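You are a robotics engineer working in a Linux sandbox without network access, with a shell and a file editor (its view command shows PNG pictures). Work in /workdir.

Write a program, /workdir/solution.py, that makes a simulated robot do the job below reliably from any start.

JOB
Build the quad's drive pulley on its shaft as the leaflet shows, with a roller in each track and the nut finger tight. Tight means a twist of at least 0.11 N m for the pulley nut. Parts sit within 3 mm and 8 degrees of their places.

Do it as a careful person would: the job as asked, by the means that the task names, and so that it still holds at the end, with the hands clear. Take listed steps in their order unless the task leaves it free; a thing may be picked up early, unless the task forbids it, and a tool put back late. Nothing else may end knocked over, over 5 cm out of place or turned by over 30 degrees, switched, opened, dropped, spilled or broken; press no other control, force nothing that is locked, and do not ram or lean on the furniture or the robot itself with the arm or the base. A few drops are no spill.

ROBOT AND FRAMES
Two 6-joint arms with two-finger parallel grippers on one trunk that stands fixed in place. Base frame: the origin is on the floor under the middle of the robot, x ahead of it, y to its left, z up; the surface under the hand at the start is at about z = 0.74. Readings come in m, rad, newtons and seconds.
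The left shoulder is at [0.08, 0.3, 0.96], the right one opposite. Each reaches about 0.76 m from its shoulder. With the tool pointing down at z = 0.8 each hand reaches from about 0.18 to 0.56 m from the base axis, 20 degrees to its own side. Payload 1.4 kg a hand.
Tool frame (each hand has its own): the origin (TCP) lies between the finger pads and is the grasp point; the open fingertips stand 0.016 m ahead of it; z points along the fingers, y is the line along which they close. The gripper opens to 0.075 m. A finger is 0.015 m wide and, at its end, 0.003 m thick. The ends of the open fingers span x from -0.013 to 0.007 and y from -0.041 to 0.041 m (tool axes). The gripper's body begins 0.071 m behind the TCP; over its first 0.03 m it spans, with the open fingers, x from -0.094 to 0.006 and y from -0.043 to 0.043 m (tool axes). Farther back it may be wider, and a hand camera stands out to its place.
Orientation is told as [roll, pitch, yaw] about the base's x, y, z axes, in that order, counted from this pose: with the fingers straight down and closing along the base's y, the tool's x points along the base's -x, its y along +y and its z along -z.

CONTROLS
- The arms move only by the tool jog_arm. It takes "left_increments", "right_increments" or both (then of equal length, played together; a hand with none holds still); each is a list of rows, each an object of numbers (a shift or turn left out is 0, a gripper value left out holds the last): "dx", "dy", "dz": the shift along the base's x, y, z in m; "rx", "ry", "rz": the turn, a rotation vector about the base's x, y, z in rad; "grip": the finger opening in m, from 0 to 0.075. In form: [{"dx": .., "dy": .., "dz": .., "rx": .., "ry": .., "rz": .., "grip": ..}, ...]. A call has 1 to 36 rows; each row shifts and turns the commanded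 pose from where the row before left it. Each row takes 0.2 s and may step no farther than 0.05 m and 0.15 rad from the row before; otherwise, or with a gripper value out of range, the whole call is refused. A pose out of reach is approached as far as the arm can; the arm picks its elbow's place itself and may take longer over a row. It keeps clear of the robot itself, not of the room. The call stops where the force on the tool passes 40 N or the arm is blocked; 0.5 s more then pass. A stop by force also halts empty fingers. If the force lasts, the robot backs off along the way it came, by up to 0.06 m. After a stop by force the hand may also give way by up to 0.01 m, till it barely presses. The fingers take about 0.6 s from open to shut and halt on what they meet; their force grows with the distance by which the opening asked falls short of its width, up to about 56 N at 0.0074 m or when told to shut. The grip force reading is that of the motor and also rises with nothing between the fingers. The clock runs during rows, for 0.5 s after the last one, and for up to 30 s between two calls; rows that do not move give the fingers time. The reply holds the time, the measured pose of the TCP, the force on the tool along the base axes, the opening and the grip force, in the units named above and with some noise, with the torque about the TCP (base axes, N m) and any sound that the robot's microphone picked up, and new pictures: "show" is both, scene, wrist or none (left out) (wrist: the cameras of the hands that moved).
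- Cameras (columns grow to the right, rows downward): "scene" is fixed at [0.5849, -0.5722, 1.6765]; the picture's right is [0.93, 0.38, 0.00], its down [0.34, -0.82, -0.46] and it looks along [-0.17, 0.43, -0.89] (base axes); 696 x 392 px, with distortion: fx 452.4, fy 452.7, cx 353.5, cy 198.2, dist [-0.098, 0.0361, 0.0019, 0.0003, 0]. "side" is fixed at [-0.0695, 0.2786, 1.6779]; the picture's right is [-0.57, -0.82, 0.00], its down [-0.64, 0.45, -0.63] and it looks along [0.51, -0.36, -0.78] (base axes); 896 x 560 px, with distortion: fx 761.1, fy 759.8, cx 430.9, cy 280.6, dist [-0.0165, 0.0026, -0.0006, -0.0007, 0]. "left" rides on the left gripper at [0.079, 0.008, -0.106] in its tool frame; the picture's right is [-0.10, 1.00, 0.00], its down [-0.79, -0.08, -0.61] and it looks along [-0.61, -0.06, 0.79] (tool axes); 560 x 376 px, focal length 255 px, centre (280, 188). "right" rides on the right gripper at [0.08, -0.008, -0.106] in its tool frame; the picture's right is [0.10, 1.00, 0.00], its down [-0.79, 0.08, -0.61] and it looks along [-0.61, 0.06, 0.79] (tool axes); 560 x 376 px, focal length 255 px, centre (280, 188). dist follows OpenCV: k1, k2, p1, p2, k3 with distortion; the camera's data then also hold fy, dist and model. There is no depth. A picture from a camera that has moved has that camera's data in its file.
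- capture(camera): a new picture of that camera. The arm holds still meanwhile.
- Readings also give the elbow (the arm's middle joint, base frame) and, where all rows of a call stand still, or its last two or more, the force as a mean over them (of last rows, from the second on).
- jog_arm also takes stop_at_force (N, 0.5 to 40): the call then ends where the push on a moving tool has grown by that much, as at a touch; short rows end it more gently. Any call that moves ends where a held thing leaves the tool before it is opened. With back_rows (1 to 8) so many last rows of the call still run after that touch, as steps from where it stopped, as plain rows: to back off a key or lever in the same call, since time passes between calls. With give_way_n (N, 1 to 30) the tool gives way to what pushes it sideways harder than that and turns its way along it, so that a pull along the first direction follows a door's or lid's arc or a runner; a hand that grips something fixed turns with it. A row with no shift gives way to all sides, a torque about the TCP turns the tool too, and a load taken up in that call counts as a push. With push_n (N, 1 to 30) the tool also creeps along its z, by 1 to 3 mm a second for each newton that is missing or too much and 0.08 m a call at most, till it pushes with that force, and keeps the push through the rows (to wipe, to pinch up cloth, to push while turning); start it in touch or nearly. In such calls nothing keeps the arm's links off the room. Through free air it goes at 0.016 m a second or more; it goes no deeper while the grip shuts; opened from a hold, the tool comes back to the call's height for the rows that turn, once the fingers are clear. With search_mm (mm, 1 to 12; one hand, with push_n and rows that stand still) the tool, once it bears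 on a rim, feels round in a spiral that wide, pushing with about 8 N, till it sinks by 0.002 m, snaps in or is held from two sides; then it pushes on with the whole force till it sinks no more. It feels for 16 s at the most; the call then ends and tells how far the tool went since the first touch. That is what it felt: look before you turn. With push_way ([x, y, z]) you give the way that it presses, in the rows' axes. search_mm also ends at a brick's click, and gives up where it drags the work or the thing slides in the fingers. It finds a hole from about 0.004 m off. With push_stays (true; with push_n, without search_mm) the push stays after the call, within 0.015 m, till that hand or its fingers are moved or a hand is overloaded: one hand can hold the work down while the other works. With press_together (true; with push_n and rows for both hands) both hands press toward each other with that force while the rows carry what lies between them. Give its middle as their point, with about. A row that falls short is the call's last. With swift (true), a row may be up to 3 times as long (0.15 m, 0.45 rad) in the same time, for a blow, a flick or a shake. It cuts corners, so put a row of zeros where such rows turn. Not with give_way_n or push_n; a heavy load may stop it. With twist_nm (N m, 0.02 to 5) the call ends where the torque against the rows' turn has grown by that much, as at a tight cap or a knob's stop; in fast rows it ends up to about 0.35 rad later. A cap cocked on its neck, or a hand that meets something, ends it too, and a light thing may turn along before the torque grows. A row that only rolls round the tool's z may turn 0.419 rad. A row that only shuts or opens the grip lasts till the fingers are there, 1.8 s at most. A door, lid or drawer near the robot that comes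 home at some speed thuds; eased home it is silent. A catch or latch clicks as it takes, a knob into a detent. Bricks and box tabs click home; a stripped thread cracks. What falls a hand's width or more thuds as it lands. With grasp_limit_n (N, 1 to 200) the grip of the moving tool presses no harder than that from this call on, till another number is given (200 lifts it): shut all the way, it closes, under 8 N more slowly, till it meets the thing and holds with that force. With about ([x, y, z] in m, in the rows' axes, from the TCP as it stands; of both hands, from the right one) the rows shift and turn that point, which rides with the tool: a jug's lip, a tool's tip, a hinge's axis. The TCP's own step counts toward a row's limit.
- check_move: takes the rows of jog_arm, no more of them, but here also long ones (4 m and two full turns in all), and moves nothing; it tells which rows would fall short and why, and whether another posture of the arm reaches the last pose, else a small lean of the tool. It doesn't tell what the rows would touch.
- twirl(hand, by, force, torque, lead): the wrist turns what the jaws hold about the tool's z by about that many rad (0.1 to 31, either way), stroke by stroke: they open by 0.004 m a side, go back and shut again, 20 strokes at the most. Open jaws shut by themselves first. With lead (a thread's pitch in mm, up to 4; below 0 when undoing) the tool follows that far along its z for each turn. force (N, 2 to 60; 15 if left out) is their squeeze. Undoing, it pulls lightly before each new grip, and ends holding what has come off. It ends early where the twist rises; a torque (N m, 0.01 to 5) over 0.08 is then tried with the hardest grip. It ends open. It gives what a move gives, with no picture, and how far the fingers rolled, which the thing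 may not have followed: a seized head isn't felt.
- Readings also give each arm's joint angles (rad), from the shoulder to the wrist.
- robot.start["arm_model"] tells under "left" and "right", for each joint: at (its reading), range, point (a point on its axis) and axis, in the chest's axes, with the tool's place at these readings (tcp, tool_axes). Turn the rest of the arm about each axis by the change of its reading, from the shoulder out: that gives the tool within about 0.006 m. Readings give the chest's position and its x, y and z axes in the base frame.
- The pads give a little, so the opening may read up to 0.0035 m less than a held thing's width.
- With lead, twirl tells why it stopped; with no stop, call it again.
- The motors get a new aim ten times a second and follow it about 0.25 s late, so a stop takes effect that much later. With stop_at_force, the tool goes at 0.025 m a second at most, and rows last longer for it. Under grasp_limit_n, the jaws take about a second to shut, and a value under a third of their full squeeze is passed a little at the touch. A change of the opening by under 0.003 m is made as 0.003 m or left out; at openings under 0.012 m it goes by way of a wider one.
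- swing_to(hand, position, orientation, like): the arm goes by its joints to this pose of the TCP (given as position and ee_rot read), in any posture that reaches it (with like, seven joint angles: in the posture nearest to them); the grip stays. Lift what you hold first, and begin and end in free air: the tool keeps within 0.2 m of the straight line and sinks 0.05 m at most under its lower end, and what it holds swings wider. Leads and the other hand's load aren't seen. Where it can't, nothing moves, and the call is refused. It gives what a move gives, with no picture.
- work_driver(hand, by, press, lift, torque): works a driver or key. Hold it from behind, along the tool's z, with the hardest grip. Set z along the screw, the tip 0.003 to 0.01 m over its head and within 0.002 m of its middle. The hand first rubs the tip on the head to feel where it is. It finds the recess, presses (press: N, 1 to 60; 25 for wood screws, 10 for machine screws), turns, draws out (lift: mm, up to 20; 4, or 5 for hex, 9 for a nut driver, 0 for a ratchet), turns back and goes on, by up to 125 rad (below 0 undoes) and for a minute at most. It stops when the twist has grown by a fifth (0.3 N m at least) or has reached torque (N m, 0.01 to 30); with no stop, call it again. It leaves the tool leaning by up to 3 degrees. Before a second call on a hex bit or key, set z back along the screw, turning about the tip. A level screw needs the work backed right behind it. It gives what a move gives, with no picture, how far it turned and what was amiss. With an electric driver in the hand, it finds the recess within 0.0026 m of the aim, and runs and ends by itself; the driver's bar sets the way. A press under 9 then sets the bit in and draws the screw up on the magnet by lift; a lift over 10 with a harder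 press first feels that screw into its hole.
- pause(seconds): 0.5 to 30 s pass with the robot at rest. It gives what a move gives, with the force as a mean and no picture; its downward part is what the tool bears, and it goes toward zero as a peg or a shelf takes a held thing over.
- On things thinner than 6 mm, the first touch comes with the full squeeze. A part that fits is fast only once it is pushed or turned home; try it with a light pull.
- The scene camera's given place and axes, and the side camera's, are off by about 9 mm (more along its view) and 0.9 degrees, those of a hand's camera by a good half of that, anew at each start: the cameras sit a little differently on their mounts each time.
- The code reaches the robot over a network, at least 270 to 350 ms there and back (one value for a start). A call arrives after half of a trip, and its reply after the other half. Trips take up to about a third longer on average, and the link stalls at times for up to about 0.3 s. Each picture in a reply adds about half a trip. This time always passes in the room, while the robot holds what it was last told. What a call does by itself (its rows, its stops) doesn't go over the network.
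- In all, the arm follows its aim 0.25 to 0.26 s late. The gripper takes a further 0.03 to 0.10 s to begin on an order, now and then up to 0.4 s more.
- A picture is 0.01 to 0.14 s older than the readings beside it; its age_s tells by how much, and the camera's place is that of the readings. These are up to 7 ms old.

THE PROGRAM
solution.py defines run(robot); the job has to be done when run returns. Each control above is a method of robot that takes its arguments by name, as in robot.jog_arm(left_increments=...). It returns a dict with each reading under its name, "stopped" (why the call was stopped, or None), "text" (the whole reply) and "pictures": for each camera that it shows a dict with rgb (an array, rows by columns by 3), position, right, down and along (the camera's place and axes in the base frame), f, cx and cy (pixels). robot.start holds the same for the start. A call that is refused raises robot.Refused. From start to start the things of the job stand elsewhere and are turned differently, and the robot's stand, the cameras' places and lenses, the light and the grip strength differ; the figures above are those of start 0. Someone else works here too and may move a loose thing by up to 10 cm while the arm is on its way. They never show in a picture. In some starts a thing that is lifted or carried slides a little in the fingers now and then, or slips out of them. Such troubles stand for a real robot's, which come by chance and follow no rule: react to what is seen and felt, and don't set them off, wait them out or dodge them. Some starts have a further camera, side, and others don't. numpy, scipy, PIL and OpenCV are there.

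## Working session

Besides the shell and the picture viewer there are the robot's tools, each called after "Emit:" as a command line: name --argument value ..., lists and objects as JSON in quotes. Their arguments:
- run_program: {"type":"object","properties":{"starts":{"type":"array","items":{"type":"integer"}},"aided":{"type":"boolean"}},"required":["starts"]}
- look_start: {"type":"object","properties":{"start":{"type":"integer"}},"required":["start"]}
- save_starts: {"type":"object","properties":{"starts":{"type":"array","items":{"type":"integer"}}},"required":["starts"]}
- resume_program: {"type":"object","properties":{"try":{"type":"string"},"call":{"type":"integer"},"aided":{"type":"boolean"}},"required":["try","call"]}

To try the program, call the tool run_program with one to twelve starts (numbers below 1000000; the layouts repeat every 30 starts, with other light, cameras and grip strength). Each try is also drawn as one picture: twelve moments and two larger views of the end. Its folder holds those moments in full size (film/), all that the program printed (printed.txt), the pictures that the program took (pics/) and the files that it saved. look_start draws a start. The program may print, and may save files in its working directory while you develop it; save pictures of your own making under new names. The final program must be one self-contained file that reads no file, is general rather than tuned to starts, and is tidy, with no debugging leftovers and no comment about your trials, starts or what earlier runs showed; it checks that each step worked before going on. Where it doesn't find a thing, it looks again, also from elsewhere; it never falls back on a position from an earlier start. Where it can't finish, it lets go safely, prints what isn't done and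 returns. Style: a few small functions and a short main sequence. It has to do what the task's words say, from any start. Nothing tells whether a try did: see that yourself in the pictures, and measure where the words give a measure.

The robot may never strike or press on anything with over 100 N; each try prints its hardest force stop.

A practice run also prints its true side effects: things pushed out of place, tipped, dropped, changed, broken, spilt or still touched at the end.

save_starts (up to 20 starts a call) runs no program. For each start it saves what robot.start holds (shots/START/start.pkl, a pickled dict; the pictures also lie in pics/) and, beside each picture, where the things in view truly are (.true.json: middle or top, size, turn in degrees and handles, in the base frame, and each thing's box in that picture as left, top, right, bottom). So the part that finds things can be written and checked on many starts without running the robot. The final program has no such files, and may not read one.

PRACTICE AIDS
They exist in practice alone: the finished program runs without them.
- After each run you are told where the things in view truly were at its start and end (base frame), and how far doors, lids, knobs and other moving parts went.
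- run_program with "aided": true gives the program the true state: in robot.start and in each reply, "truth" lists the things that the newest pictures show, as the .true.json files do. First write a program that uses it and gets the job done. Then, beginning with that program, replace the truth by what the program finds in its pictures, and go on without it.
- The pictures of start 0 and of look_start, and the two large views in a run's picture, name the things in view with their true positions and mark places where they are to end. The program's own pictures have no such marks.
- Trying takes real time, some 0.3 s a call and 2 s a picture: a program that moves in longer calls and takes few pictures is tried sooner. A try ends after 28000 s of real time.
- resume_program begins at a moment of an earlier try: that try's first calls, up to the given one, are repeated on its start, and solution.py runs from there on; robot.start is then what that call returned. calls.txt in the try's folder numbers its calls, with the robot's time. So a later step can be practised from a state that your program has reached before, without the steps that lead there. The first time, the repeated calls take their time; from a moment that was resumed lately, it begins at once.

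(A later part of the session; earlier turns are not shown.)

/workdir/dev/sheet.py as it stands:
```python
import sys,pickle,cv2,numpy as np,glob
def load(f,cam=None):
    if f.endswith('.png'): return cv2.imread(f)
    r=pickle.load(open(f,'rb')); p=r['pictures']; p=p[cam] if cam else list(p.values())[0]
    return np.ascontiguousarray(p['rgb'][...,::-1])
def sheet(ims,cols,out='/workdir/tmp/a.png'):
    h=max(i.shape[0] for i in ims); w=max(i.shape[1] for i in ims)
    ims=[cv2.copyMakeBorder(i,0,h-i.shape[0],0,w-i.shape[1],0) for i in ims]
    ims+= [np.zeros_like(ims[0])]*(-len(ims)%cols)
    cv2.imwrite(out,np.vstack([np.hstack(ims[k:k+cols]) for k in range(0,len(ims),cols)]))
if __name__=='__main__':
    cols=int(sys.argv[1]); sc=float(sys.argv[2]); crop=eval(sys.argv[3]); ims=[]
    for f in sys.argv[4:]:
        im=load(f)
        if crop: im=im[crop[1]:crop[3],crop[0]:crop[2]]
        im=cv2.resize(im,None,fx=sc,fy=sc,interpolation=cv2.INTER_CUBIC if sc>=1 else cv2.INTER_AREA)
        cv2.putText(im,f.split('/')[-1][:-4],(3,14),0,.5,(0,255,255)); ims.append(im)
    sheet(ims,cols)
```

```bash
cd /workdir && cat src/g_cell.py src/h_job.py dev/debug.py dev/mk dev/vs dev/lib.py
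```

```text
# ---------------------------------------------------------------- the work place

PAD = np.array([1.7, 0, 11.8]) * MM
HAND_BALLS = np.array([(80, 0, -112, 30), (40, 0, -120, 22), (-44, 0, -140, 45), (-44, 0, -200, 50)] +
                      [(x, side * y, z, r) for side in (-1, 1) for x, y, z, r in
                       ((-15, 30, -92, 22), (-72, 30, -92, 22), (-10, 32, -40, 17), (-40, 36, -55, 19), (0, 25, 5, 9))]) * MM
GRID = np.array([(x, y, 0) for x in np.arange(.18, .82, .003) for y in np.arange(-.58, .55, .003)])
SURVEY = ((.31, .18, 1.0, 25, 0), (.41, .2, .98, 0, 10), (.45, .15, .96, 25, 24), (.45, .24, .96, 0, 36))
FOUND = .52


class Part(Frame):
    """Sizes in mm: radius and height, width and height of the grip, and the foot's height at rest and when fitted."""

    def __init__(self, belief, name, shape, patches, size, grip=(0, 0), rest=0, seat=0, period=None):
        super().__init__(belief, shape)
        self.name, self.patches, self.period = name, patches, period and period * DEG
        self.radius, self.height, self.width, self.grip, self.rest, self.seat = np.r_[size, grip, rest, seat] * MM
        self.known = False

    def lay(self, place, mm=20):
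        self.put(upright(*place[:2], TABLE + self.rest), doubt((mm, mm, .2), (.2, .2, 0)))
        self.known = True

    def grasp(self, heading, tilt, place=None):
        R = aim(heading, tilt)
        return pose((self.place if place is None else place) + UP * self.grip - R @ PAD, R)

    def held_at(self, place, heading):
        """The hand's pose that holds this part upright at a place."""
        R = aim(heading, 0)
        R = levelling(R @ self.local[:3, 2]) @ R
        return pose(place - R @ self.local[:3, 3], R)


class Cell:
    def __init__(self, robot):
        belief = self.belief = Belief()
        self.arms = [Arm(robot, belief, side) for side in ('right', 'left')]
        self.shaft = Part(belief, 'shaft', shaft_shape(), SHAFT_PATCHES, (8, 121.3))
        self.finned = Part(belief, 'finned sheave', finned_shape(), FINNED_PATCHES, (55, 30), (29.2, 26.5), seat=21)
        self.sleeve = Part(belief, 'sleeve', sleeve_shape(), SLEEVE_PATCHES, (12, 40), (24, 30), seat=51)
        self.sliding = Part(belief, 'sliding sheave', sliding_shape(), SLIDING_PATCHES, (55, 38), (33.1, 30.5),
                            seat=51, period=120)
        self.ramp = Part(belief, 'ramp plate', ramp_shape(), RAMP_PATCHES, (44, 25), (25.8, 22.5), seat=76, period=120)
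        self.washer = Part(belief, 'washer', washer_shape(), WASHER_PATCHES, (14, 4), (28, 2.5), 16, 101)
        self.nut = Part(belief, 'nut', nut_shape(), NUT_PATCHES, (11, 10), (19, 6.5), 16, 105, 60)
        self.parts = [self.shaft, self.finned, self.sleeve, self.sliding, self.ramp, self.washer, self.nut]

    def others(self, part=None):
        return [other for other in self.parts if other.known and other is not part]

    def on_shaft(self, height):
        return self.shaft.place + UP * height

    def use(self, arm):
        for other in self.arms:
            if other is not arm:
                other.park()
        return arm

    def search(self, view, part, near=None, span=.14):
        """The best match for a part in a view, away from the other parts: its score and place."""
        places = GRID + UP * (TABLE + part.rest)
        if near is not None:
            places = places[norm(places[:, :2] - near[:2], axis=1) < span]
        for other in self.others(part):
            places = places[norm(places[:, :2] - other.place[:2], axis=1) > .5 * (part.radius + other.radius)]
        scores = view.scan(part.patches, places)
        return scores.max(), places[scores.argmax()]

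    def survey(self, parts):
        """Looks over the table with both hands for the parts, and calibrates the arms on the shaft's plate."""
        best = dict.fromkeys(parts, FOUND)
        for arm, (x, y, z, heading, tilt) in itertools.product(self.arms, SURVEY):
            side = np.sign(arm.base[1])
            self.use(arm).travel(pose((x, side * y, z), aim(-side * heading * DEG, tilt * DEG)))
            view = arm.view()
            if not self.shaft.known:
                score, place = self.search(view, self.shaft)
                if score > FOUND:
                    self.shaft.put(upright(*place), doubt((20, 20, .1), (.02, .02, 2)))
                    self.shaft.known = True
            if self.shaft.known:
                view.fit([self.shaft], self.others())
            for part in parts:
                score, place = self.search(view, part)
                if score > best[part]:
                    best[part] = score
                    part.lay(place)

    def look(self, arm, *parts):
        """Fits the shaft and these parts in a new picture. Returns the view and those that it shows."""
        view = arm.view()
        return view, view.fit([self.shaft, *parts], self.others())

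    def clearance(self, T, part):
        """The least distance of the hand and its camera from the table and from the other parts."""
        centres, radii = apply(T, HAND_BALLS[:, :3]), HAND_BALLS[:, 3]
        gaps = [centres[:, 2] - TABLE]
        for other in self.others(part):
            aside = norm(centres[:, :2] - other.place[:2], axis=1) - other.radius
            gaps.append(np.hypot(np.maximum(aside, 0), np.maximum(centres[:, 2] - other.place[2] - other.height, 0)))
        return (np.array(gaps) - radii).min()

    def workable(self, arm, low, part, rise=None):
        high = shifted(low, UP * (TRAVEL - low[2, 3] if rise is None else rise))
        return self.clearance(low, part) > .004 and arm.reaches(high) and arm.reaches(low)

    def viewpoint(self, arm, point, heading, distance=.23):
        """A pose from which the camera has a point in the free part of its picture."""
        sight = apply(arm.camera.local, distance * np.array([0, -.34, .94]))
        for tilt, back in itertools.product(np.arange(15, 50, 5) * DEG, (0, .03, .06)):
            R = aim(heading, tilt)
            T = pose(point - R @ sight + back * (UP - along(heading)), R)
            if self.workable(arm, T, None) and self.clearance(T, None) > .02:
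                return T
        raise Trouble('there is no room to look')

    def plan(self, part):
        """The easiest arm, tilt and headings with which to take the part and to put it on the shaft."""
        seat, ways = self.on_shaft(part.seat), []
        for arm, tilt in itertools.product(self.arms, np.arange(20, 55, 5) * DEG):
            for take, put in itertools.product(np.arange(-60, 61, 15) * DEG, repeat=2):
                effort = abs(tilt - 28 * DEG) + .3 * (abs(take) + abs(put)) + 2 * norm((part.place - arm.base)[:2])
                ways.append((effort, arm, tilt, arm.azimuth(part.place) + take, arm.azimuth(seat) + put))

        @functools.cache
        def possible(arm, tilt, heading, at_seat):
            if at_seat:
                return self.workable(arm, part.grasp(heading, tilt, seat), part, self.shaft.height - part.seat + .02)
            return self.workable(arm, part.grasp(heading, tilt), part)

        for _, arm, tilt, take, put in sorted(ways, key=lambda way: way[0]):
            if possible(arm, tilt, take, False) and possible(arm, tilt, put, True):
                return arm, tilt, take, put
        raise Trouble(f'the {part.name} is out of reach')


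# ---------------------------------------------------------------- handling

def find_turn(view, part, others):
    """Finds how a part that is not round stands turned."""
    turns = [part.T @ upright(0, 0, 0, angle) for angle in np.arange(0, part.period, 1.5 * DEG)]
    part.local = part.local @ inv(part.T) @ max(turns, key=lambda T: view.rate(part.shape, T, others))
    part.belief.loosen(part, doubt(0, (0, 0, 2)))


def inspect(cell, arm, part, heading):
    """Looks at a loose part from above and finds it anew, since it may have been moved."""
    for _ in range(3):
        believed = part.place
        arm.travel(cell.viewpoint(arm, believed + UP * part.height / 2, heading))
        view = arm.view()
        score, place = cell.search(view, part, believed)
        if score < UNSEEN + .1:
            break
        part.lay(place, 6)
        if score > FOUND and view.snap(part, cell.others(part)):
            if part.period:
                find_turn(view, part, cell.others(part))
            if part in view.fit([cell.shaft, part], cell.others()):
                return
    part.known = False
    raise Trouble(f'the {part.name} is not in sight')


def take(cell, arm, part, tilt, heading):
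    opening = min(OPEN, part.width + .022)
    for height, tolerance in ((.04, 3 * MM), (0, 1 * MM)):
        goal = shifted(part.grasp(heading, tilt), UP * height)
        arm.travel(shifted(goal, .004 * UP), arm.hand.place[2], grip=opening)
        if part not in cell.look(arm, part)[1]:
            raise Trouble(f'the {part.name} has been moved')
        arm.settle(shifted(part.grasp(heading, tilt), UP * height), tolerance)
    arm.jog(grip=0, rest=3)
    if abs(arm.gap - part.width + .0015) > .003:
        raise Trouble(f'the fingers missed the {part.name}')
    T = part.T
    aside = apply(inv(arm.hand.T), part.place + UP * part.grip)[1]
    part.put(shifted(T, -aside * arm.hand.T[:3, 1]), doubt(1, 2), arm.hand)
    arm.move(shifted(arm.hand.T, .025 * UP), speed=.06)
    if part not in cell.look(arm, part)[1]:
        raise Trouble(f'the {part.name} is not in the hand')


def hover(cell, arm, part, height, heading, tolerance):
    """Brings the held part's foot over the shaft by eye."""
    for _ in range(5):
        cell.belief.loosen(part, doubt(.2, .5))
        cell.look(arm, part)
        if arm.settle(part.held_at(cell.on_shaft(height), heading), tolerance, 1):
            return


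def slide_down(cell, arm, part, heading):
    height = cell.shaft.height + .004
    while height > part.seat - .004:
        height -= .006
        arm.move(part.held_at(cell.on_shaft(height), heading), speed=.03, onward=height < .1)
        if part.place[2] - TABLE - height > .008:
            break
    cell.belief.loosen(part, doubt(1, 1))
    cell.look(arm, part)


def thread(cell, part):
    arm, tilt, take_heading, heading = cell.plan(part)
    inspect(cell, cell.use(arm), part, take_heading)
    take(cell, arm, part, tilt, take_heading)
    goal = part.held_at(cell.on_shaft(cell.shaft.height + .02), heading)
    arm.travel(goal, goal[2, 3])
    hover(cell, arm, part, cell.shaft.height + .006, heading, .7 * MM)
    slide_down(cell, arm, part, heading)
    arm.jog(grip=part.width + .016, rest=2)
    part.put(part.T, doubt(1, 1), cell.shaft)
    arm.move(shifted(arm.hand.T, UP * (TRAVEL - arm.hand.place[2])))
    cell.look(arm, part)


def run(robot):
    cell = Cell(robot)
    cell.survey(cell.parts[1:])
    for part in (cell.finned, cell.sleeve, cell.sliding):
        thread(cell, part)


# ======== development only
import sys, traceback, pickle
np.set_printoptions(suppress=True,linewidth=200,precision=1,floatmode='fixed')
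LOG=open('log.txt','w',buffering=1); DBG=dict(n=0,cell=None,truth=[],calls=0)
def log(*a): print(*a,file=LOG)
def who():
    f=sys._getframe(2); out=[]
    while f and f.f_code.co_name not in('run','_run'):
        if f.f_code.co_name not in('jog','move','_move','_jog','view','look','_fit','retry','_view'): out.append(f.f_code.co_name)
        f=f.f_back
    return '/'.join(out[:2][::-1])
_j=Arm.jog
def _jog(self,step=np.zeros(6),*a,**k):
    r=_j(self,step,*a,**k); DBG['calls']+=1; c=DBG['cell']
    if r.get('pictures'): DBG['rgb']=r['pictures'][self.side]['rgb']; DBG['truth']=r.get('truth') or []
    if 'show' in k and not step.any(): return r
    lag=step_between(self.aimed,self.chain.forward(self.chain.angles)[0])/doubt(1,1); held=[p for p in c.parts if p.parent is self.hand] if c else []
    extra=''.join(f' {p.name[:4]}{(p.place-c.shaft.place)*1000} {lean(p.T)/DEG:.1f}' for p in held)
    snd=[l for l in r['text'].split('\n') if any(w in l.lower() for w in('sound','thud','click','crack','heard','felt','search'))]
    log(f"{DBG['calls']} {r['time']:.0f}s {self.side[0]} {who()} d{step[:3]*1000} lag{lag} F{self.force} Tz{r[self.side+'_ft_torque'][2]:.2f} g{self.gap*1000:.1f}{extra}",r['stopped'] or '',*snd)
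    return r
Arm.jog=_jog
_f=View.fit
def _fit(self,bodies,others=(),**k):
    seen=_f(self,bodies,others,**k); DBG['n']+=1; rgb=DBG['rgb']; sc=2; c=DBG['cell']
    im=cv2.resize(np.ascontiguousarray(rgb[:290,:,::-1]),None,fx=sc,fy=sc,interpolation=cv2.INTER_CUBIC); out=[]
    for b in bodies:
        oth=[x for x in others if x is not b]; o=Outline(self,b.shape,b.T,oth); name=getattr(b,'name','fingers')
        for p in o.uv: cv2.circle(im,tuple((((p+.5)*sc-.5)*16).astype(int)),13,(0,0,255) if b in seen else(255,0,255),-1,cv2.LINE_AA,4)
        s=f"{name[:6]}{'' if b in seen else '(NO)'} {self.rate(b.shape,b.T,oth):.2f}"
        if name not in('shaft','fingers'):
            s+=f' {(b.place-(c.shaft.place if b.parent else 0))*1000} l{lean(b.T)/DEG:.1f} y{bearing(b.T[:3,0])/DEG:.1f}'
            mid=apply(b.T,UP*b.height/2*(name!='roller')); t=[t for t in DBG['truth'] if name in t['name']]
            if t: t=min(t,key=lambda t:norm(mid-t['centre'])); s+=f" err{(mid-t['centre'])*1000} t{t['tilt']} y{t['yaw']}"
        elif name=='shaft': s+=f' {b.place[:2]*1000}'
        out.append(s)
    cv2.putText(im,f"{DBG['n']} {who()}",(sc*150,sc*12),0,.6,(0,255,255),2); cv2.imwrite(f"v{DBG['n']:03d}.jpg",im,[1,88])
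    log(f"  v{DBG['n']} c{DBG['calls']} {who()}:",' | '.join(out)); return seen
View.fit=_fit
_ci=Cell.__init__
def _init(self,robot): _ci(self,robot); DBG['cell']=self
Cell.__init__=_init
_pl=Cell.plan
def _plan(self,part,*a,**k):
    r=_pl(self,part,*a,**k); log('PLAN',part.name,part.place*1000,r[0].side,np.array(r[1:4])/DEG); return r
Cell.plan=_plan
_ti=Trouble.__init__
def _tinit(self,*a): Exception.__init__(self,*a); log('TROUBLE',*a,who())
Trouble.__init__=_tinit
_r=run
def run(robot):
    try: _r(robot)
    except Exception: log(traceback.format_exc()); print(traceback.format_exc()[-300:])
#!/bin/bash
cd /workdir; if [ "$1" = final ]; then cat src/*.py > solution.py; else cat src/*.py dev/debug.py $1 > solution.py; fi; python -m py_compile solution.py; wc -l solution.py
#!/usr/bin/env python
import sys,glob,cv2
sys.path.insert(0,'/workdir/dev'); import sheet
d=glob.glob('/workdir/runs/'+sys.argv[1])[0]; crop=eval(sys.argv[2]); cols=int(sys.argv[3]); sc=float(sys.argv[4]); ims=[]
for n in sys.argv[5:]:
    im=cv2.imread(f'{d}/v{int(n):03d}.jpg')
    if crop: im=im[crop[1]*2:crop[3]*2,crop[0]*2:crop[2]*2].copy()
    im=cv2.resize(im,None,fx=sc,fy=sc,interpolation=cv2.INTER_AREA if sc<1 else cv2.INTER_CUBIC); cv2.putText(im,n,(3,im.shape[0]-5),0,.6,(0,255,255),2); ims.append(im)
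sheet.sheet(ims,cols)
import glob,pickle,json,time
from types import SimpleNamespace as NS
for f in sorted(glob.glob('/workdir/src/*.py')): exec(compile(open(f).read(),f,'exec'))
import sheet
np.set_printoptions(suppress=True,linewidth=200,precision=2)
G=lambda p:sorted(glob.glob('/workdir/runs/'+p))
L=lambda f:pickle.load(open(f,'rb'))
def draw(v,rgb,bodies,others=(),sc=2,crop=None):
    im=cv2.resize(np.ascontiguousarray(rgb[...,::-1]),None,fx=sc,fy=sc,interpolation=cv2.INTER_CUBIC)
    for b in bodies:
        o=Outline(v,b.shape,b.T,[x for x in others if x is not b])
        for p in o.uv: cv2.circle(im,tuple((((p+.5)*sc-.5)*16).astype(int)),14,(0,0,255),-1,cv2.LINE_AA,4)
    cs,_=cv2.findContours(cv2.resize(v.free,None,fx=sc,fy=sc,interpolation=0),cv2.RETR_LIST,cv2.CHAIN_APPROX_SIMPLE); cv2.drawContours(im,cs,-1,(120,120,0),1)
    return im if crop is None else im[crop[1]*sc:crop[3]*sc,crop[0]*sc:crop[2]*sc]
def truths(i):
    out={}
    for f in glob.glob(f'/workdir/shots/{i}/pics/*.true.json'):
        for t in json.load(open(f))['things']: out[(t['name'],*t['centre'])]=t
    return list(out.values())
```

```bash
cd /workdir && cat runs/011_start4/log.txt | cut -c1-230 | tail -130; ls runs/011_start4 runs/011_start4/film | head -80
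```

```text
25 45s l take/settle d[-0.9  1.6 -5.7] lag[ 0.5  0.5 -0.8 -0.1 -0.1 -0.1] F[-1.5  0.4  2.4] Tz0.02 g51.2 
26 46s l take/travel d[ -0.5  -0.5 -35.8] lag[ 0.5 -0.6 -0.2  0.3 -0.1  0.2] F[-0.1  0.9  2.2] Tz-0.08 g51.2 
  v12 c27 thread/take: shaft 0.41 [496.0 105.0] | finned 0.54 [335.5 148.5 740.2] l0.5 y0.0 err[-5.6  4.5  0.2] t0 y167.0
28 48s l take/settle d[-0.1 -0.1 -3.2] lag[-0.9  0.6 -0.4  0.4  0.1  0.1] F[0.2 0.2 1.9] Tz-0.04 g51.2 
29 49s l take/settle d[ 0.8 -0.6  0.3] lag[-0.1 -0.0 -0.2 -0.1 -0.1  0.1] F[ 0.9 -0.6  0.8] Tz0.01 g51.2 
30 51s l thread/take d[0.0 0.0 0.0] lag[ 1.0 -1.3  0.5 -0.5 -0.3 -0.4] F[-0.6 -0.7  0.6] Tz-0.01 g29.0 
31 53s l thread/take d[ 0.0 -0.0 25.3] lag[-8.0  3.8 -8.2  0.9  1.6 -0.1] F[ 0.1  0.6 -3.0] Tz0.04 g29.0 finn[-170.0   47.1   17.3] 1.4 
  v13 c32 thread/take: shaft 0.44 [496.0 105.2] | finned 0.53 [-170.5   46.2   17.1] l2.6 y-1.9 err[-5.9  4.5  0.1] t2 y167.0
33 56s l thread/travel d[ -0.1   0.0 125.0] lag[ 2.1 -1.2 -0.9 -0.0 -0.0  0.0] F[ 3.8 -2.1 -1.8] Tz-0.04 g29.0 finn[-168.1   45.2  141.3] 2.5 
34 58s l thread/travel d[166.4 -45.8  -1.7] lag[-0.8 -1.2  2.1 -0.4 -0.3  0.0] F[-8.1  3.2 -2.9] Tz-0.08 g29.0 finn[ -0.4  -1.4 144.1] 0.6 
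  v14 c35 thread/hover: shaft(NO) 0.00 [496.0 105.2] | finned 0.54 [  0.1  -1.7 143.8] l0.7 y1.0 err[-2.0  6.7  3.8] t1 y170.0
36 60s l hover/settle d[  0.2   1.3 -16.6] lag[-0.4 -0.4  2.1 -0.0  0.1 -0.1] F[-0.7  0.8 -1.5] Tz0.03 g29.0 finn[ -0.5  -0.4 129.4] 0.1 
  v15 c37 thread/hover: shaft 0.53 [496.8 104.4] | finned 0.53 [ -2.1  -0.9 127.8] l0.2 y0.8 err[-3.3  5.5  1.8] t1 y170.0
38 63s l hover/settle d[ 2.0  0.9 -0.5] lag[-0.6  1.0 -1.1  0.1  0.2  0.0] F[-1.0 -0.5 -1.3] Tz-0.02 g29.0 finn[ -0.7   1.1 126.3] 0.3 
  v16 c39 thread/hover: shaft 0.53 [496.7 104.4] | finned 0.53 [ -0.9   0.8 126.5] l0.2 y1.0 err[-3.1  5.2  2.4] t1 y170.0
40 65s l hover/settle d[ 0.7 -0.7  0.8] lag[-1.7 -1.1 -1.7  0.1  0.3 -0.1] F[-0.8 -0.1 -0.4] Tz-0.07 g29.0 finn[ -1.8  -1.0 125.6] 0.3 
  v17 c41 thread/hover: shaft 0.51 [496.7 104.5] | finned 0.53 [ -0.8   0.6 125.9] l0.2 y1.0 err[-3.0  5.1  1.9] t1 y170.0
42 67s l hover/settle d[ 0.6 -0.6  1.4] lag[-0.2 -1.9 -0.4 -0.0  0.1 -0.1] F[-8.0  3.4 -3.0] Tz-0.04 g29.0 finn[ -0.2  -1.9 127.0] 0.1 
  v18 c43 thread/hover: shaft 0.53 [496.7 104.5] | finned 0.52 [  0.7  -0.6 127.0] l0.0 y1.0 err[-3.6  4.9  2.0] t1 y170.0
44 70s l hover/settle d[-0.7  0.6  0.3] lag[ 0.3 -1.7  0.6 -0.0 -0.1 -0.3] F[ 5.5 -2.2 -0.9] Tz0.09 g29.0 finn[  0.4  -1.7 127.9] 0.1 
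45 71s l thread/slide_down d[-0.3  1.7 -8.6] lag[ 0.5  1.4  0.9  0.0 -0.2  0.3] F[ 0.9 -2.1  0.0] Tz0.00 g29.0 finn[  0.7   1.5 120.2] 0.2 
46 72s l thread/slide_down d[-0.5 -1.4 -6.9] lag[-0.7  1.1  4.1  0.0  0.0  0.2] F[-0.3  0.1  0.2] Tz0.00 g29.0 finn[ -0.8   1.2 117.4] 0.1 
47 73s l thread/slide_down d[  0.7  -1.1 -10.1] lag[-0.7 -0.0 -4.0  0.2  0.5  0.1] F[-1.2  0.3  1.3] Tz-0.02 g29.0 finn[ -1.0   0.1 103.4] 0.6 
48 74s l thread/slide_down d[ 0.7  0.0 -2.1] lag[0.0 0.5 1.2 0.0 0.3 0.1] F[ 1.2 -0.9  3.9] Tz0.01 g29.0 finn[ -0.2   0.5 102.6] 0.3 
49 76s l thread/slide_down d[-0.0  0.0 -6.0] lag[-0.7  0.5 -2.2 -0.0  0.2 -0.1] F[ 6.5 -3.1 -1.3] Tz0.06 g29.0 finn[-0.8  0.5 93.1] 0.2 
50 77s l thread/slide_down d[-0.0 -0.0 -6.1] lag[-1.3  0.8 -0.7 -0.2 -0.1 -0.1] F[ 3.1 -2.9 -0.9] Tz0.08 g29.0 finn[-1.2  0.7 88.6] 0.2 
51 78s l thread/slide_down d[-0.0 -0.0 -6.0] lag[-1.2  0.8 -0.4 -0.2 -0.2 -0.1] F[0.6 0.2 0.6] Tz-0.04 g29.0 finn[-1.1  0.6 82.9] 0.3 
52 79s l thread/slide_down d[-0.0 -0.0 -6.0] lag[-1.7  1.4 -1.1 -0.1 -0.1 -0.0] F[ 0.4 -0.6 -0.3] Tz-0.01 g29.0 finn[-1.6  1.3 76.2] 0.1 
53 80s l thread/slide_down d[-0.0 -0.0 -6.0] lag[-1.8  0.4 -0.2 -0.1 -0.1 -0.1] F[-0.8  0.7  0.2] Tz-0.04 g29.0 finn[-1.7  0.4 71.1] 0.1 
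54 82s l thread/slide_down d[-0.0 -0.0 -6.0] lag[-1.8  0.4 -0.4 -0.1 -0.1 -0.1] F[-0.2  0.8  0.4] Tz0.02 g29.0 finn[-1.7  0.4 64.9] 0.1 
55 83s l thread/slide_down d[-0.0 -0.0 -6.0] lag[-0.9  1.1 -0.1 -0.1 -0.2 -0.0] F[-3.3  0.8 -0.7] Tz0.01 g29.0 finn[-0.8  1.0 59.2] 0.2 
56 84s l thread/slide_down d[-0.0 -0.0 -6.0] lag[-1.3  0.2  0.2 -0.1 -0.2 -0.1] F[-0.3 -0.6 -0.7] Tz0.03 g29.0 finn[-1.2  0.1 53.5] 0.2 
57 86s l thread/slide_down d[-0.0 -0.0 -6.0] lag[-1.5  1.4 -0.8 -0.1 -0.1 -0.0] F[-4.1  1.6  1.3] Tz0.00 g29.0 finn[-1.4  1.3 46.5] 0.1 
58 87s l thread/slide_down d[-0.0 -0.0 -6.0] lag[-1.2  1.0 -0.3 -0.1 -0.1 -0.1] F[-0.3  0.0  0.2] Tz-0.01 g29.0 finn[-1.2  0.8 41.0] 0.2 
59 88s l thread/slide_down d[-0.0  0.0 -6.0] lag[-2.1 -0.4 -0.1 -0.1 -0.2 -0.2] F[-2.8  2.9  0.0] Tz-0.04 g29.0 finn[-2.0 -0.5 35.2] 0.2 
60 89s l thread/slide_down d[-0.0  0.0 -6.0] lag[-1.3  0.3 -0.3 -0.1 -0.2 -0.1] F[-0.1  0.0 -0.9] Tz0.00 g29.0 finn[-1.2  0.2 29.0] 0.2 
61 90s l thread/slide_down d[-0.0  0.0 -6.0] lag[-1.7 -0.6  2.0 -0.1 -0.2 -0.2] F[-5.3  3.5  1.8] Tz-0.03 g29.0 finn[-1.6 -0.7 25.3] 0.3 
62 92s l thread/slide_down d[-0.0  0.0 -6.0] lag[-1.3  0.9  7.0 -0.2 -0.1 -0.1] F[-1.6  0.5  4.6] Tz0.01 g29.0 finn[-1.2  0.8 24.2] 0.2 
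63 93s l thread/slide_down d[-0.0  0.0 -6.0] lag[-0.7  1.1 13.2 -0.2 -0.3 -0.0] F[-7.3  2.5  7.4] Tz0.02 g29.0 finn[-0.5  0.9 24.4] 0.3 
  v19 c64 thread/slide_down: shaft 0.43 [496.9 104.3] | finned 0.50 [-1.1  1.0 24.8] l1.1 y0.6 err[-2.3  5.0  2.8] t1 y170.0
65 96s l thread d[0.0 0.0 0.0] lag[ 9.3 -4.9 14.8 -1.3 -2.6 -0.2] F[-1.4  0.5  2.3] Tz0.00 g45.2 finn[10.9 -4.9 26.5] 2.7 
66 98s l thread d[  0.1  -0.0 117.8] lag[ -3.4   2.7 -14.4   0.6   1.2   0.0] F[-0.6  0.3 -2.0] Tz0.05 g45.2 
  v20 c67 thread: shaft 0.42 [496.9 104.4] | finned(NO) 0.04 [10.9 -4.9 26.5] l2.7 y0.5 err[ 9.0 -0.5  4.4] t0 y170.0
PLAN sleeve [579.0 350.0 740.0] left [ 30.0   5.5 -24.1]
68 100s l inspect/travel d[ 0.0 -0.0 13.3] lag[ 1.3 -0.6  0.4 -0.0 -0.1  0.0] F[-0.6  0.2 -0.7] Tz0.02 g45.2 
69 102s l inspect/travel d[ 53.4 246.3  -2.1] lag[-0.4  0.3  6.3  0.3 -0.8 -0.2] F[-11.1  -0.7  -3.6] Tz0.05 g45.2 
70 104s l inspect/travel d[  0.5  -0.7 -54.1] lag[-0.3  0.5  0.1  0.0  0.4  0.1] F[-10.0  -0.8  -1.3] Tz0.00 g45.2 
  v21 c71 thread/inspect: shaft(NO) 0.00 [496.8 104.4] | sleeve 0.37 [577.1 353.2 740.0] l0.1 y-0.0 err[-3.9  7.2 -0.0] t0 y115.0
72 106s l take/travel d[21.3  6.0  1.5] lag[ 1.3 -2.1 -4.3 -0.1  0.2  0.1] F[8.7 0.6 1.2] Tz0.03 g45.2 
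73 107s l take/travel d[ -1.3   2.1 -44.6] lag[ 0.3  0.6  4.0  0.0 -0.2  0.2] F[0.9 0.2 1.5] Tz0.02 g45.2 
  v22 c74 thread/take: shaft(NO) 0.00 [497.0 104.1] | sleeve 0.44 [576.6 353.5 740.0] l0.1 y-0.0 err[-4.4  7.5  0.0] t0 y115.0
75 110s l take/settle d[-0.7  0.6 -6.4] lag[-0.1 -0.7  0.7  0.1 -0.0 -0.2] F[-4.8 -0.9  2.0] Tz-0.01 g45.2 
76 111s l take/travel d[  0.1   0.7 -36.8] lag[ 1.1  0.7  0.2  0.1  0.0 -0.1] F[-1.7  0.0  2.2] Tz0.00 g45.2 
  v23 c77 thread/take: shaft(NO) 0.00 [497.5 103.7] | sleeve 0.37 [577.0 353.2 740.1] l0.1 y-0.0 err[-4.0  7.2  0.1] t0 y115.0
78 113s l take/settle d[-0.5 -1.2 -2.8] lag[ 0.4  1.5  0.3  0.1 -0.1 -0.0] F[ 0.4 -0.1  1.3] Tz0.01 g45.2 
79 114s l take/settle d[-0.4 -1.5 -0.3] lag[-0.5 -0.2 -0.9  0.1  0.0 -0.2] F[ 5.7  0.4 -0.1] Tz-0.08 g45.2 
80 115s l take/settle d[0.5 0.2 0.9] lag[-1.2  0.7 -2.0 -0.2  0.0  0.2] F[-0.8 -0.5  1.4] Tz0.03 g45.2 
81 116s l take/settle d[ 1.2 -0.7  2.0] lag[-0.8 -0.5 -0.5 -0.1  0.0  0.1] F[ 2.0  0.1 -0.7] Tz-0.03 g45.2 
82 118s l thread/take d[0.0 0.0 0.0] lag[-0.5 -0.8 -0.9 -0.2  0.0  0.1] F[-0.2  0.2  0.1] Tz-0.02 g23.1 
83 119s l thread/take d[-0.0 -0.0 25.0] lag[-5.6 -1.3 -9.7 -0.0  1.4 -0.1] F[ 1.4  0.2 -2.9] Tz-0.04 g23.1 slee[ 72.9 247.4  15.6] 1.4 
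  v24 c84 thread/take: shaft(NO) 0.00 [497.4 103.8] | sleeve 0.38 [ 71.9 247.5  17.2] l0.8 y0.4 err[-4.4  5.3  2.2] t2 y115.0
85 123s l thread/travel d[ -0.0  -0.0 124.0] lag[ 2.9  0.3 -0.7  0.0 -0.1 -0.0] F[-2.2 -1.3 -2.7] Tz0.04 g23.1 slee[ 75.1 247.9 141.2] 0.7 
86 125s l thread/travel d[ -78.3 -248.5    0.1] lag[-1.4  1.2  4.3 -0.3 -0.3 -0.4] F[-4.6  2.4 -3.0] Tz-0.08 g23.1 slee[ -1.0   1.0 146.2] 0.4 
  v25 c87 thread/hover: shaft 0.45 [497.5 103.8] | sleeve 0.29 [ -1.6   2.1 146.8] l1.6 y-29.4 err[-3.4  5.3  3.8] t0 y85.0
88 128s l hover/settle d[  2.3  -3.0 -19.7] lag[ 2.5  2.0  3.1  0.1 -0.4  0.3] F[ 6.5 -3.0  0.8] Tz-0.09 g23.1 slee[  2.8   2.0 130.5] 0.4 
  v26 c89 thread/hover: shaft 0.47 [497.3 103.9] | sleeve 0.32 [  3.3   1.8 130.7] l1.1 y-28.4 err[-3.7  5.9  3.6] t1 y86.0
90 130s l hover/settle d[-2.6 -2.1 -3.4] lag[-0.5  0.4 -0.3  0.3  0.1  0.1] F[-7.9  4.1 -2.1] Tz-0.01 g23.1 slee[ -0.6   0.6 127.1] 0.3 
  v27 c91 thread/hover: shaft 0.46 [497.2 104.0] | sleeve 0.32 [ -0.5   0.4 127.6] l0.5 y-28.5 err[-4.4  5.5  3.6] t3 y85.0
92 132s l hover/settle d[ 0.8 -0.5 -0.4] lag[ 0.7 -0.2  0.0  0.1 -0.1  0.0] F[-3.1  0.6 -2.0] Tz-0.05 g23.1 slee[  0.8  -0.2 127.3] 0.1 
  v28 c93 thread/hover: shaft 0.47 [497.1 104.1] | sleeve 0.34 [  0.9  -0.2 127.7] l0.5 y-28.4 err[-4.2  6.0  4.6] t3 y85.0
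94 134s l hover/settle d[-0.6  0.2 -0.4] lag[ 0.2  0.7  0.2 -0.2 -0.2  0.1] F[-1.9 -0.1  0.2] Tz0.00 g23.1 slee[  0.3   0.6 127.5] 0.3 
  v29 c95 thread/hover: shaft 0.43 [497.1 104.2] | sleeve 0.32 [ -0.0   0.1 127.6] l0.5 y-28.4 err[-4.1  6.3  4.5] t3 y85.0
96 137s l thread/slide_down d[ 0.3 -0.3 -8.4] lag[-0.3  0.3  3.0 -0.1  0.1  0.1] F[ 4.8 -2.6  2.5] Tz0.00 g23.1 slee[ -0.3   0.2 122.3] 0.2 
97 138s l thread/slide_down d[ 0.3 -0.2 -9.0] lag[-1.5  0.1 -2.0  0.1  0.4  0.0] F[ 0.0  0.8 -0.3] Tz-0.04 g23.1 slee[ -1.8   0.2 111.3] 0.4 
98 139s l thread/slide_down d[ 1.5 -0.1 -4.0] lag[-1.2  0.5 -0.2  0.3  0.4  0.1] F[-0.4 -0.3 -0.4] Tz0.02 g23.1 slee[ -1.5   0.7 107.1] 0.5 
99 140s l thread/slide_down d[ 1.2 -0.5 -5.8] lag[-1.8  0.3 -0.9  0.1  0.1 -0.1] F[-2.2  0.6 -1.0] Tz0.01 g23.1 slee[ -1.9   0.4 100.4] 0.2 
100 141s l thread/slide_down d[ 0.0  0.0 -6.0] lag[-2.2  0.7  0.6  0.1  0.1 -0.1] F[0.3 0.0 1.2] Tz0.00 g23.1 slee[-2.2  0.8 95.9] 0.2 
101 142s l thread/slide_down d[-0.0  0.0 -6.0] lag[-2.1  0.8  2.8  0.2  0.1 -0.2] F[1.6 0.0 2.3] Tz0.02 g23.1 slee[-2.2  0.9 92.2] 0.2 
102 144s l thread/slide_down d[-0.0  0.0 -6.0] lag[-2.2  0.8  7.5  0.2  0.2 -0.2] F[-0.8  0.5  5.6] Tz0.02 g23.1 slee[-2.3  0.9 90.8] 0.3 
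103 145s l thread/slide_down d[-0.0  0.0 -6.0] lag[-2.6  1.0 11.2  0.1 -0.1 -0.2] F[-1.7  1.0  6.3] Tz0.02 g23.1 slee[-2.6  1.0 88.5] 0.1 
  v30 c104 thread/slide_down: shaft 0.49 [496.9 104.3] | sleeve 0.23 [-2.0  1.0 89.4] l0.7 y-28.8 err[-4.3  6.3  4.3] t4 y85.0
105 148s l thread d[0.0 0.0 0.0] lag[ 3.5 -2.1  7.3 -0.4 -1.2 -0.1] F[ 0.5 -0.3  2.5] Tz-0.01 g39.9 slee[ 4.8 -2.3 85.4] 1.8 
106 149s l thread d[ 0.0 -0.0 57.4] lag[ 0.5 -0.3 -9.5  0.1  0.2  0.0] F[-0.6 -0.1 -1.1] Tz-0.01 g39.9 
  v31 c107 thread: shaft 0.48 [497.0 104.2] | sleeve(NO) -0.05 [ 4.8 -2.3 85.4] l1.8 y-28.7 err[ 3.2  3.0 33.3] t0 y92.0
PLAN sliding sheave [618.0 239.0 740.0] left [ 30.0  -6.2 -24.1]
108 151s l inspect/travel d[ 0.0 -0.0 10.8] lag[-0.6 -0.3 -2.1  0.1  0.3 -0.1] F[-5.5  3.3 -3.0] Tz0.01 g39.9 
109 153s l inspect/travel d[ 33.9 146.2  12.8] lag[ 1.5 -0.6  8.8 -0.4 -1.3 -0.0] F[-11.1   0.6  -2.8] Tz-0.03 g39.9 
  v32 c110 thread/inspect: shaft 0.40 [497.2 104.0] | slidin 0.46 [611.5 241.6 740.2] l0.1 y36.8 err[-2.5  6.6  0.2] t0 y-114.0
111 156s l take/travel d[73.1 -4.7  1.1] lag[-0.5 -1.9  0.5 -0.2  0.3 -0.0] F[11.2 -1.6  3.7] Tz0.06 g39.9 
112 158s l take/travel d[   0.7    2.0 -113.7] lag[ 1.3 -1.3  2.5  0.0 -0.3  0.0] F[2.9 0.1 1.4] Tz-0.01 g55.1 
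  v33 c113 thread/take: shaft(NO) 0.00 [497.2 103.9] | slidin 0.58 [611.4 241.6 740.2] l0.2 y36.9 err[-2.7  6.6  0.2] t0 y-114.0
114 160s l take/settle d[-1.5  2.3 -3.9] lag[-0.7  1.0 -2.1  0.2  0.1  0.1] F[ 0.6 -0.5  0.9] Tz0.05 g55.1 
115 162s l take/travel d[  0.8  -1.0 -33.9] lag[0.4 0.5 1.7 0.1 0.2 0.0] F[ 4.1 -0.6 -1.2] Tz-0.01 g55.1 
  v34 c116 thread/take: shaft(NO) 0.00 [497.1 103.9] | slidin 0.50 [611.2 241.7 740.2] l0.2 y36.9 err[-2.9  6.7  0.2] t0 y-114.0
117 164s l take/settle d[-0.7 -0.2 -5.1] lag[ 0.6 -0.4  1.7  0.2 -0.1 -0.0] F[0.3 0.0 0.4] Tz-0.02 g55.1 
118 165s l take/settle d[-0.6  0.4 -1.7] lag[ 0.1  0.2 -1.1 -0.2 -0.3 -0.0] F[ 0.6 -0.9  2.1] Tz0.05 g55.1 
119 166s l take/settle d[-0.1 -0.2  1.1] lag[-0.6  0.3 -1.0 -0.2 -0.1 -0.0] F[-2.0 -0.4  0.3] Tz-0.01 g55.1 
120 167s l take/settle d[ 0.6 -0.3  1.0] lag[-0.2 -0.6  0.0  0.1  0.2 -0.1] F[-2.2  0.4  0.2] Tz0.00 g55.1 
121 169s l thread/take d[0.0 0.0 0.0] lag[ 0.8 -0.5  0.9 -0.0  0.1 -0.1] F[-1.3  0.6 -0.1] Tz-0.02 g32.3 
122 170s l thread/take d[-0.0  0.0 25.0] lag[-12.4   1.1 -23.3   0.4   3.2  -0.0] F[11.0 -1.2 -6.1] Tz0.00 g32.3 slid[ 99.0 138.9   2.3] 3.1 
  v35 c123 thread/take: shaft(NO) 0.00 [497.1 103.9] | slidin 0.51 [ 99.6 138.9   3.5] l3.0 y37.0 err[-2.3  5.7  2.3] t3 y-114.0
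124 174s l thread/travel d[  0.0  -0.0 137.6] lag[ 1.7 -0.4  5.0  0.1 -0.0 -0.0] F[-10.8   1.4  -7.0] Tz-0.02 g32.3 slid[100.9 139.0 146.8] 2.9 
125 176s l thread/travel d[-104.9 -138.3   -5.5] lag[-1.1  3.7 -3.3  0.4  1.1  0.2] F[ 7.5 -2.8 -3.0] Tz-0.01 g32.3 slid[ -2.2   4.3 138.4] 1.1 
  v36 c126 thread/hover: shaft 0.00 [497.1 103.8] | slidin 0.46 [ -3.6   4.5 136.6] l1.4 y19.2 err[-3.1  5.2  2.5] t2 y-132.0
127 178s l hover/settle d[ 2.6 -4.1 -9.2] lag[ 0.6  1.9  1.5  0.2 -0.4  0.2] F[ 6.7 -2.0 -1.5] Tz-0.09 g32.3 slid[  0.9   2.1 128.9] 0.4 
  v37 c128 thread/hover: shaft(NO) 0.00 [497.1 103.8] | slidin 0.47 [  0.6   2.4 128.3] l0.4 y19.2 err[-3.4  4.2  2.2] t0 y-132.0
129 180s l hover/settle d[-0.4 -2.3 -1.0] lag[-0.4  0.8  1.4  0.1 -0.2  0.1] F[-2.9  1.2 -5.0] Tz-0.07 g32.3 slid[ -0.2   0.9 128.7] 0.2 
  v38 c130 thread/hover: shaft 0.00 [497.0 103.9] | slidin 0.47 [ -0.3   1.5 128.3] l0.3 y19.2 err[-3.3  4.3  2.2] t0 y-132.0
131 183s l hover/settle d[ 0.4 -1.3 -1.0] lag[-0.5 -0.4  0.7 -0.3 -0.0 -0.0] F[-4.2  3.1 -4.1] Tz-0.03 g32.3 slid[ -0.5  -0.7 128.0] 0.3 
  v39 c132 thread/hover: shaft 0.00 [497.0 103.9] | slidin 0.46 [ -0.1  -0.5 128.3] l0.2 y19.2 err[-3.1  5.4  1.2] t0 y-132.0
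133 185s l hover/settle d[ 0.1  0.4 -1.0] lag[-0.4 -0.9  0.2 -0.0  0.1 -0.0] F[-2.7  1.3 -4.1] Tz0.01 g32.3 slid[ -0.4  -1.0 127.5] 0.1 
  v40 c134 thread/hover: shaft 0.00 [497.0 103.9] | slidin 0.46 [ -0.1  -0.2 127.9] l0.1 y19.2 err[-3.0  5.7  1.8] t0 y-132.0
135 188s l thread/slide_down d[ 0.0  0.1 -8.6] lag[ 1.1 -0.7  3.0 -0.1 -0.1  0.1] F[ 0.5 -0.6 -1.6] Tz-0.02 g32.3 slid[  1.2  -0.8 122.3] 0.2 
136 189s l thread/slide_down d[-1.1  0.7 -9.1] lag[-0.0  0.9 -0.2 -0.1 -0.0  0.2] F[ 4.5 -1.7 -2.5] Tz0.02 g32.3 slid[ -0.0   0.8 113.1] 0.1 
137 190s l thread/slide_down d[ 0.0 -0.9 -5.8] lag[-0.8 -0.2 -1.0  0.1 -0.3 -0.3] F[-1.7  1.5 -2.0] Tz-0.07 g32.3 slid[ -0.5  -0.2 106.3] 0.3 
138 191s l thread/slide_down d[ 0.8  0.2 -5.0] lag[-1.1  0.2 -0.6  0.1  0.3 -0.3] F[-0.5 -0.2 -3.6] Tz0.00 g32.3 slid[ -1.3   0.3 100.7] 0.3 
139 192s l thread/slide_down d[-0.0  0.0 -6.0] lag[-0.4  0.3  1.2  0.1  0.1 -0.3] F[ 0.9  0.0 -2.2] Tz-0.01 g32.3 slid[-0.5  0.4 96.5] 0.2 
140 193s l thread/slide_down d[-0.0  0.0 -6.0] lag[-0.6  0.4  2.6  0.2  0.3 -0.3] F[-1.6  1.1 -1.9] Tz0.01 g32.3 slid[-0.8  0.5 91.9] 0.3 
141 195s l thread/slide_down d[-0.0  0.0 -6.0] lag[-0.6  0.3 -0.0  0.2  0.3 -0.3] F[-0.3  0.0 -2.6] Tz-0.02 g32.3 slid[-0.8  0.5 83.3] 0.4 
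142 196s l thread/slide_down d[-0.0  0.0 -6.0] lag[-1.1  0.6  0.4  0.3  0.4 -0.3] F[ 0.1  0.0 -3.2] Tz-0.02 g32.3 slid[-1.4  0.7 77.7] 0.5 
143 197s l thread/slide_down d[-0.0  0.0 -6.0] lag[-0.8  0.4  0.6  0.3  0.4 -0.3] F[-0.6  0.1 -1.7] Tz0.04 g32.3 slid[-1.1  0.6 71.9] 0.4 
144 198s l thread/slide_down d[-0.0  0.0 -6.0] lag[-1.5 -0.4  0.9  0.3  0.5 -0.4] F[-0.4  0.2 -2.8] Tz0.02 g32.3 slid[-1.8 -0.2 66.3] 0.5 
145 199s l thread/slide_down d[-0.0  0.0 -6.0] lag[-1.9 -0.2  0.7  0.3  0.5 -0.4] F[-0.1 -0.4 -3.1] Tz0.00 g32.3 slid[-2.3  0.0 60.1] 0.5 
146 201s l thread/slide_down d[-0.0  0.0 -6.0] lag[-1.6  0.7  1.4  0.2  0.2 -0.3] F[-0.1  0.0 -2.9] Tz0.01 g32.3 slid[-1.8  0.8 54.8] 0.3 
147 202s l thread/slide_down d[-0.0  0.0 -6.0] lag[-1.1  0.5  7.2  0.1  0.1 -0.3] F[-0.4 -0.2  1.1] Tz-0.02 g32.3 slid[-1.2  0.6 54.5] 0.2 
148 203s l thread/slide_down d[ 0.0  0.0 -6.0] lag[-0.8  0.4 13.0  0.1  0.0 -0.3] F[-1.8  1.5  3.6] Tz-0.01 g32.3 slid[-0.9  0.4 54.3] 0.1 
  v41 c149 thread/slide_down: shaft 0.00 [497.1 103.8] | slidin 0.51 [-1.2  0.2 53.6] l0.2 y18.8 err[-3.0  5.0  1.5] t1 y-132.0
150 206s l thread d[0.0 0.0 0.0] lag[ 7.7 -4.6 15.3 -1.1 -2.4 -0.3] F[-1.0  0.2  0.2] Tz0.02 g49.5 slid[ 9.7 -4.9 56.0] 2.5 
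151 207s l thread d[-0.0  0.0 82.8] lag[ 2.3  0.0 -5.9 -0.0 -0.1  0.1] F[-0.9  0.7 -2.1] Tz-0.03 g49.5 
  v42 c152 thread: shaft(NO) 0.00 [497.1 103.8] | slidin(NO) 0.01 [ 9.7 -4.9 56.0] l2.5 y18.9 err[8.0 0.3 3.9] t0 y-132.0
runs/011_start4:
calls.txt
film
film.png
log.txt
pics
printed.txt
solution.py
v001.jpg
v002.jpg
v003.jpg
v004.jpg
v005.jpg
v006.jpg
v007.jpg
v008.jpg
v009.jpg
v010.jpg
v011.jpg
v012.jpg
v013.jpg
v014.jpg
v015.jpg
v016.jpg
v017.jpg
v018.jpg
v019.jpg
v020.jpg
v021.jpg
v022.jpg
v023.jpg
v024.jpg
v025.jpg
v026.jpg
v027.jpg
v028.jpg
v029.jpg
v030.jpg
v031.jpg
v032.jpg
v033.jpg
v034.jpg
v035.jpg
v036.jpg
v037.jpg
v038.jpg
v039.jpg
v040.jpg
v041.jpg
v042.jpg

runs/011_start4/film:
00_0s.png
01_20s.png
02_34s.png
03_51s.png
04_70s.png
05_88s.png
06_100s.png
07_118s.png
08_139s.png
09_165s.png
10_184s.png
11_209s.png
```

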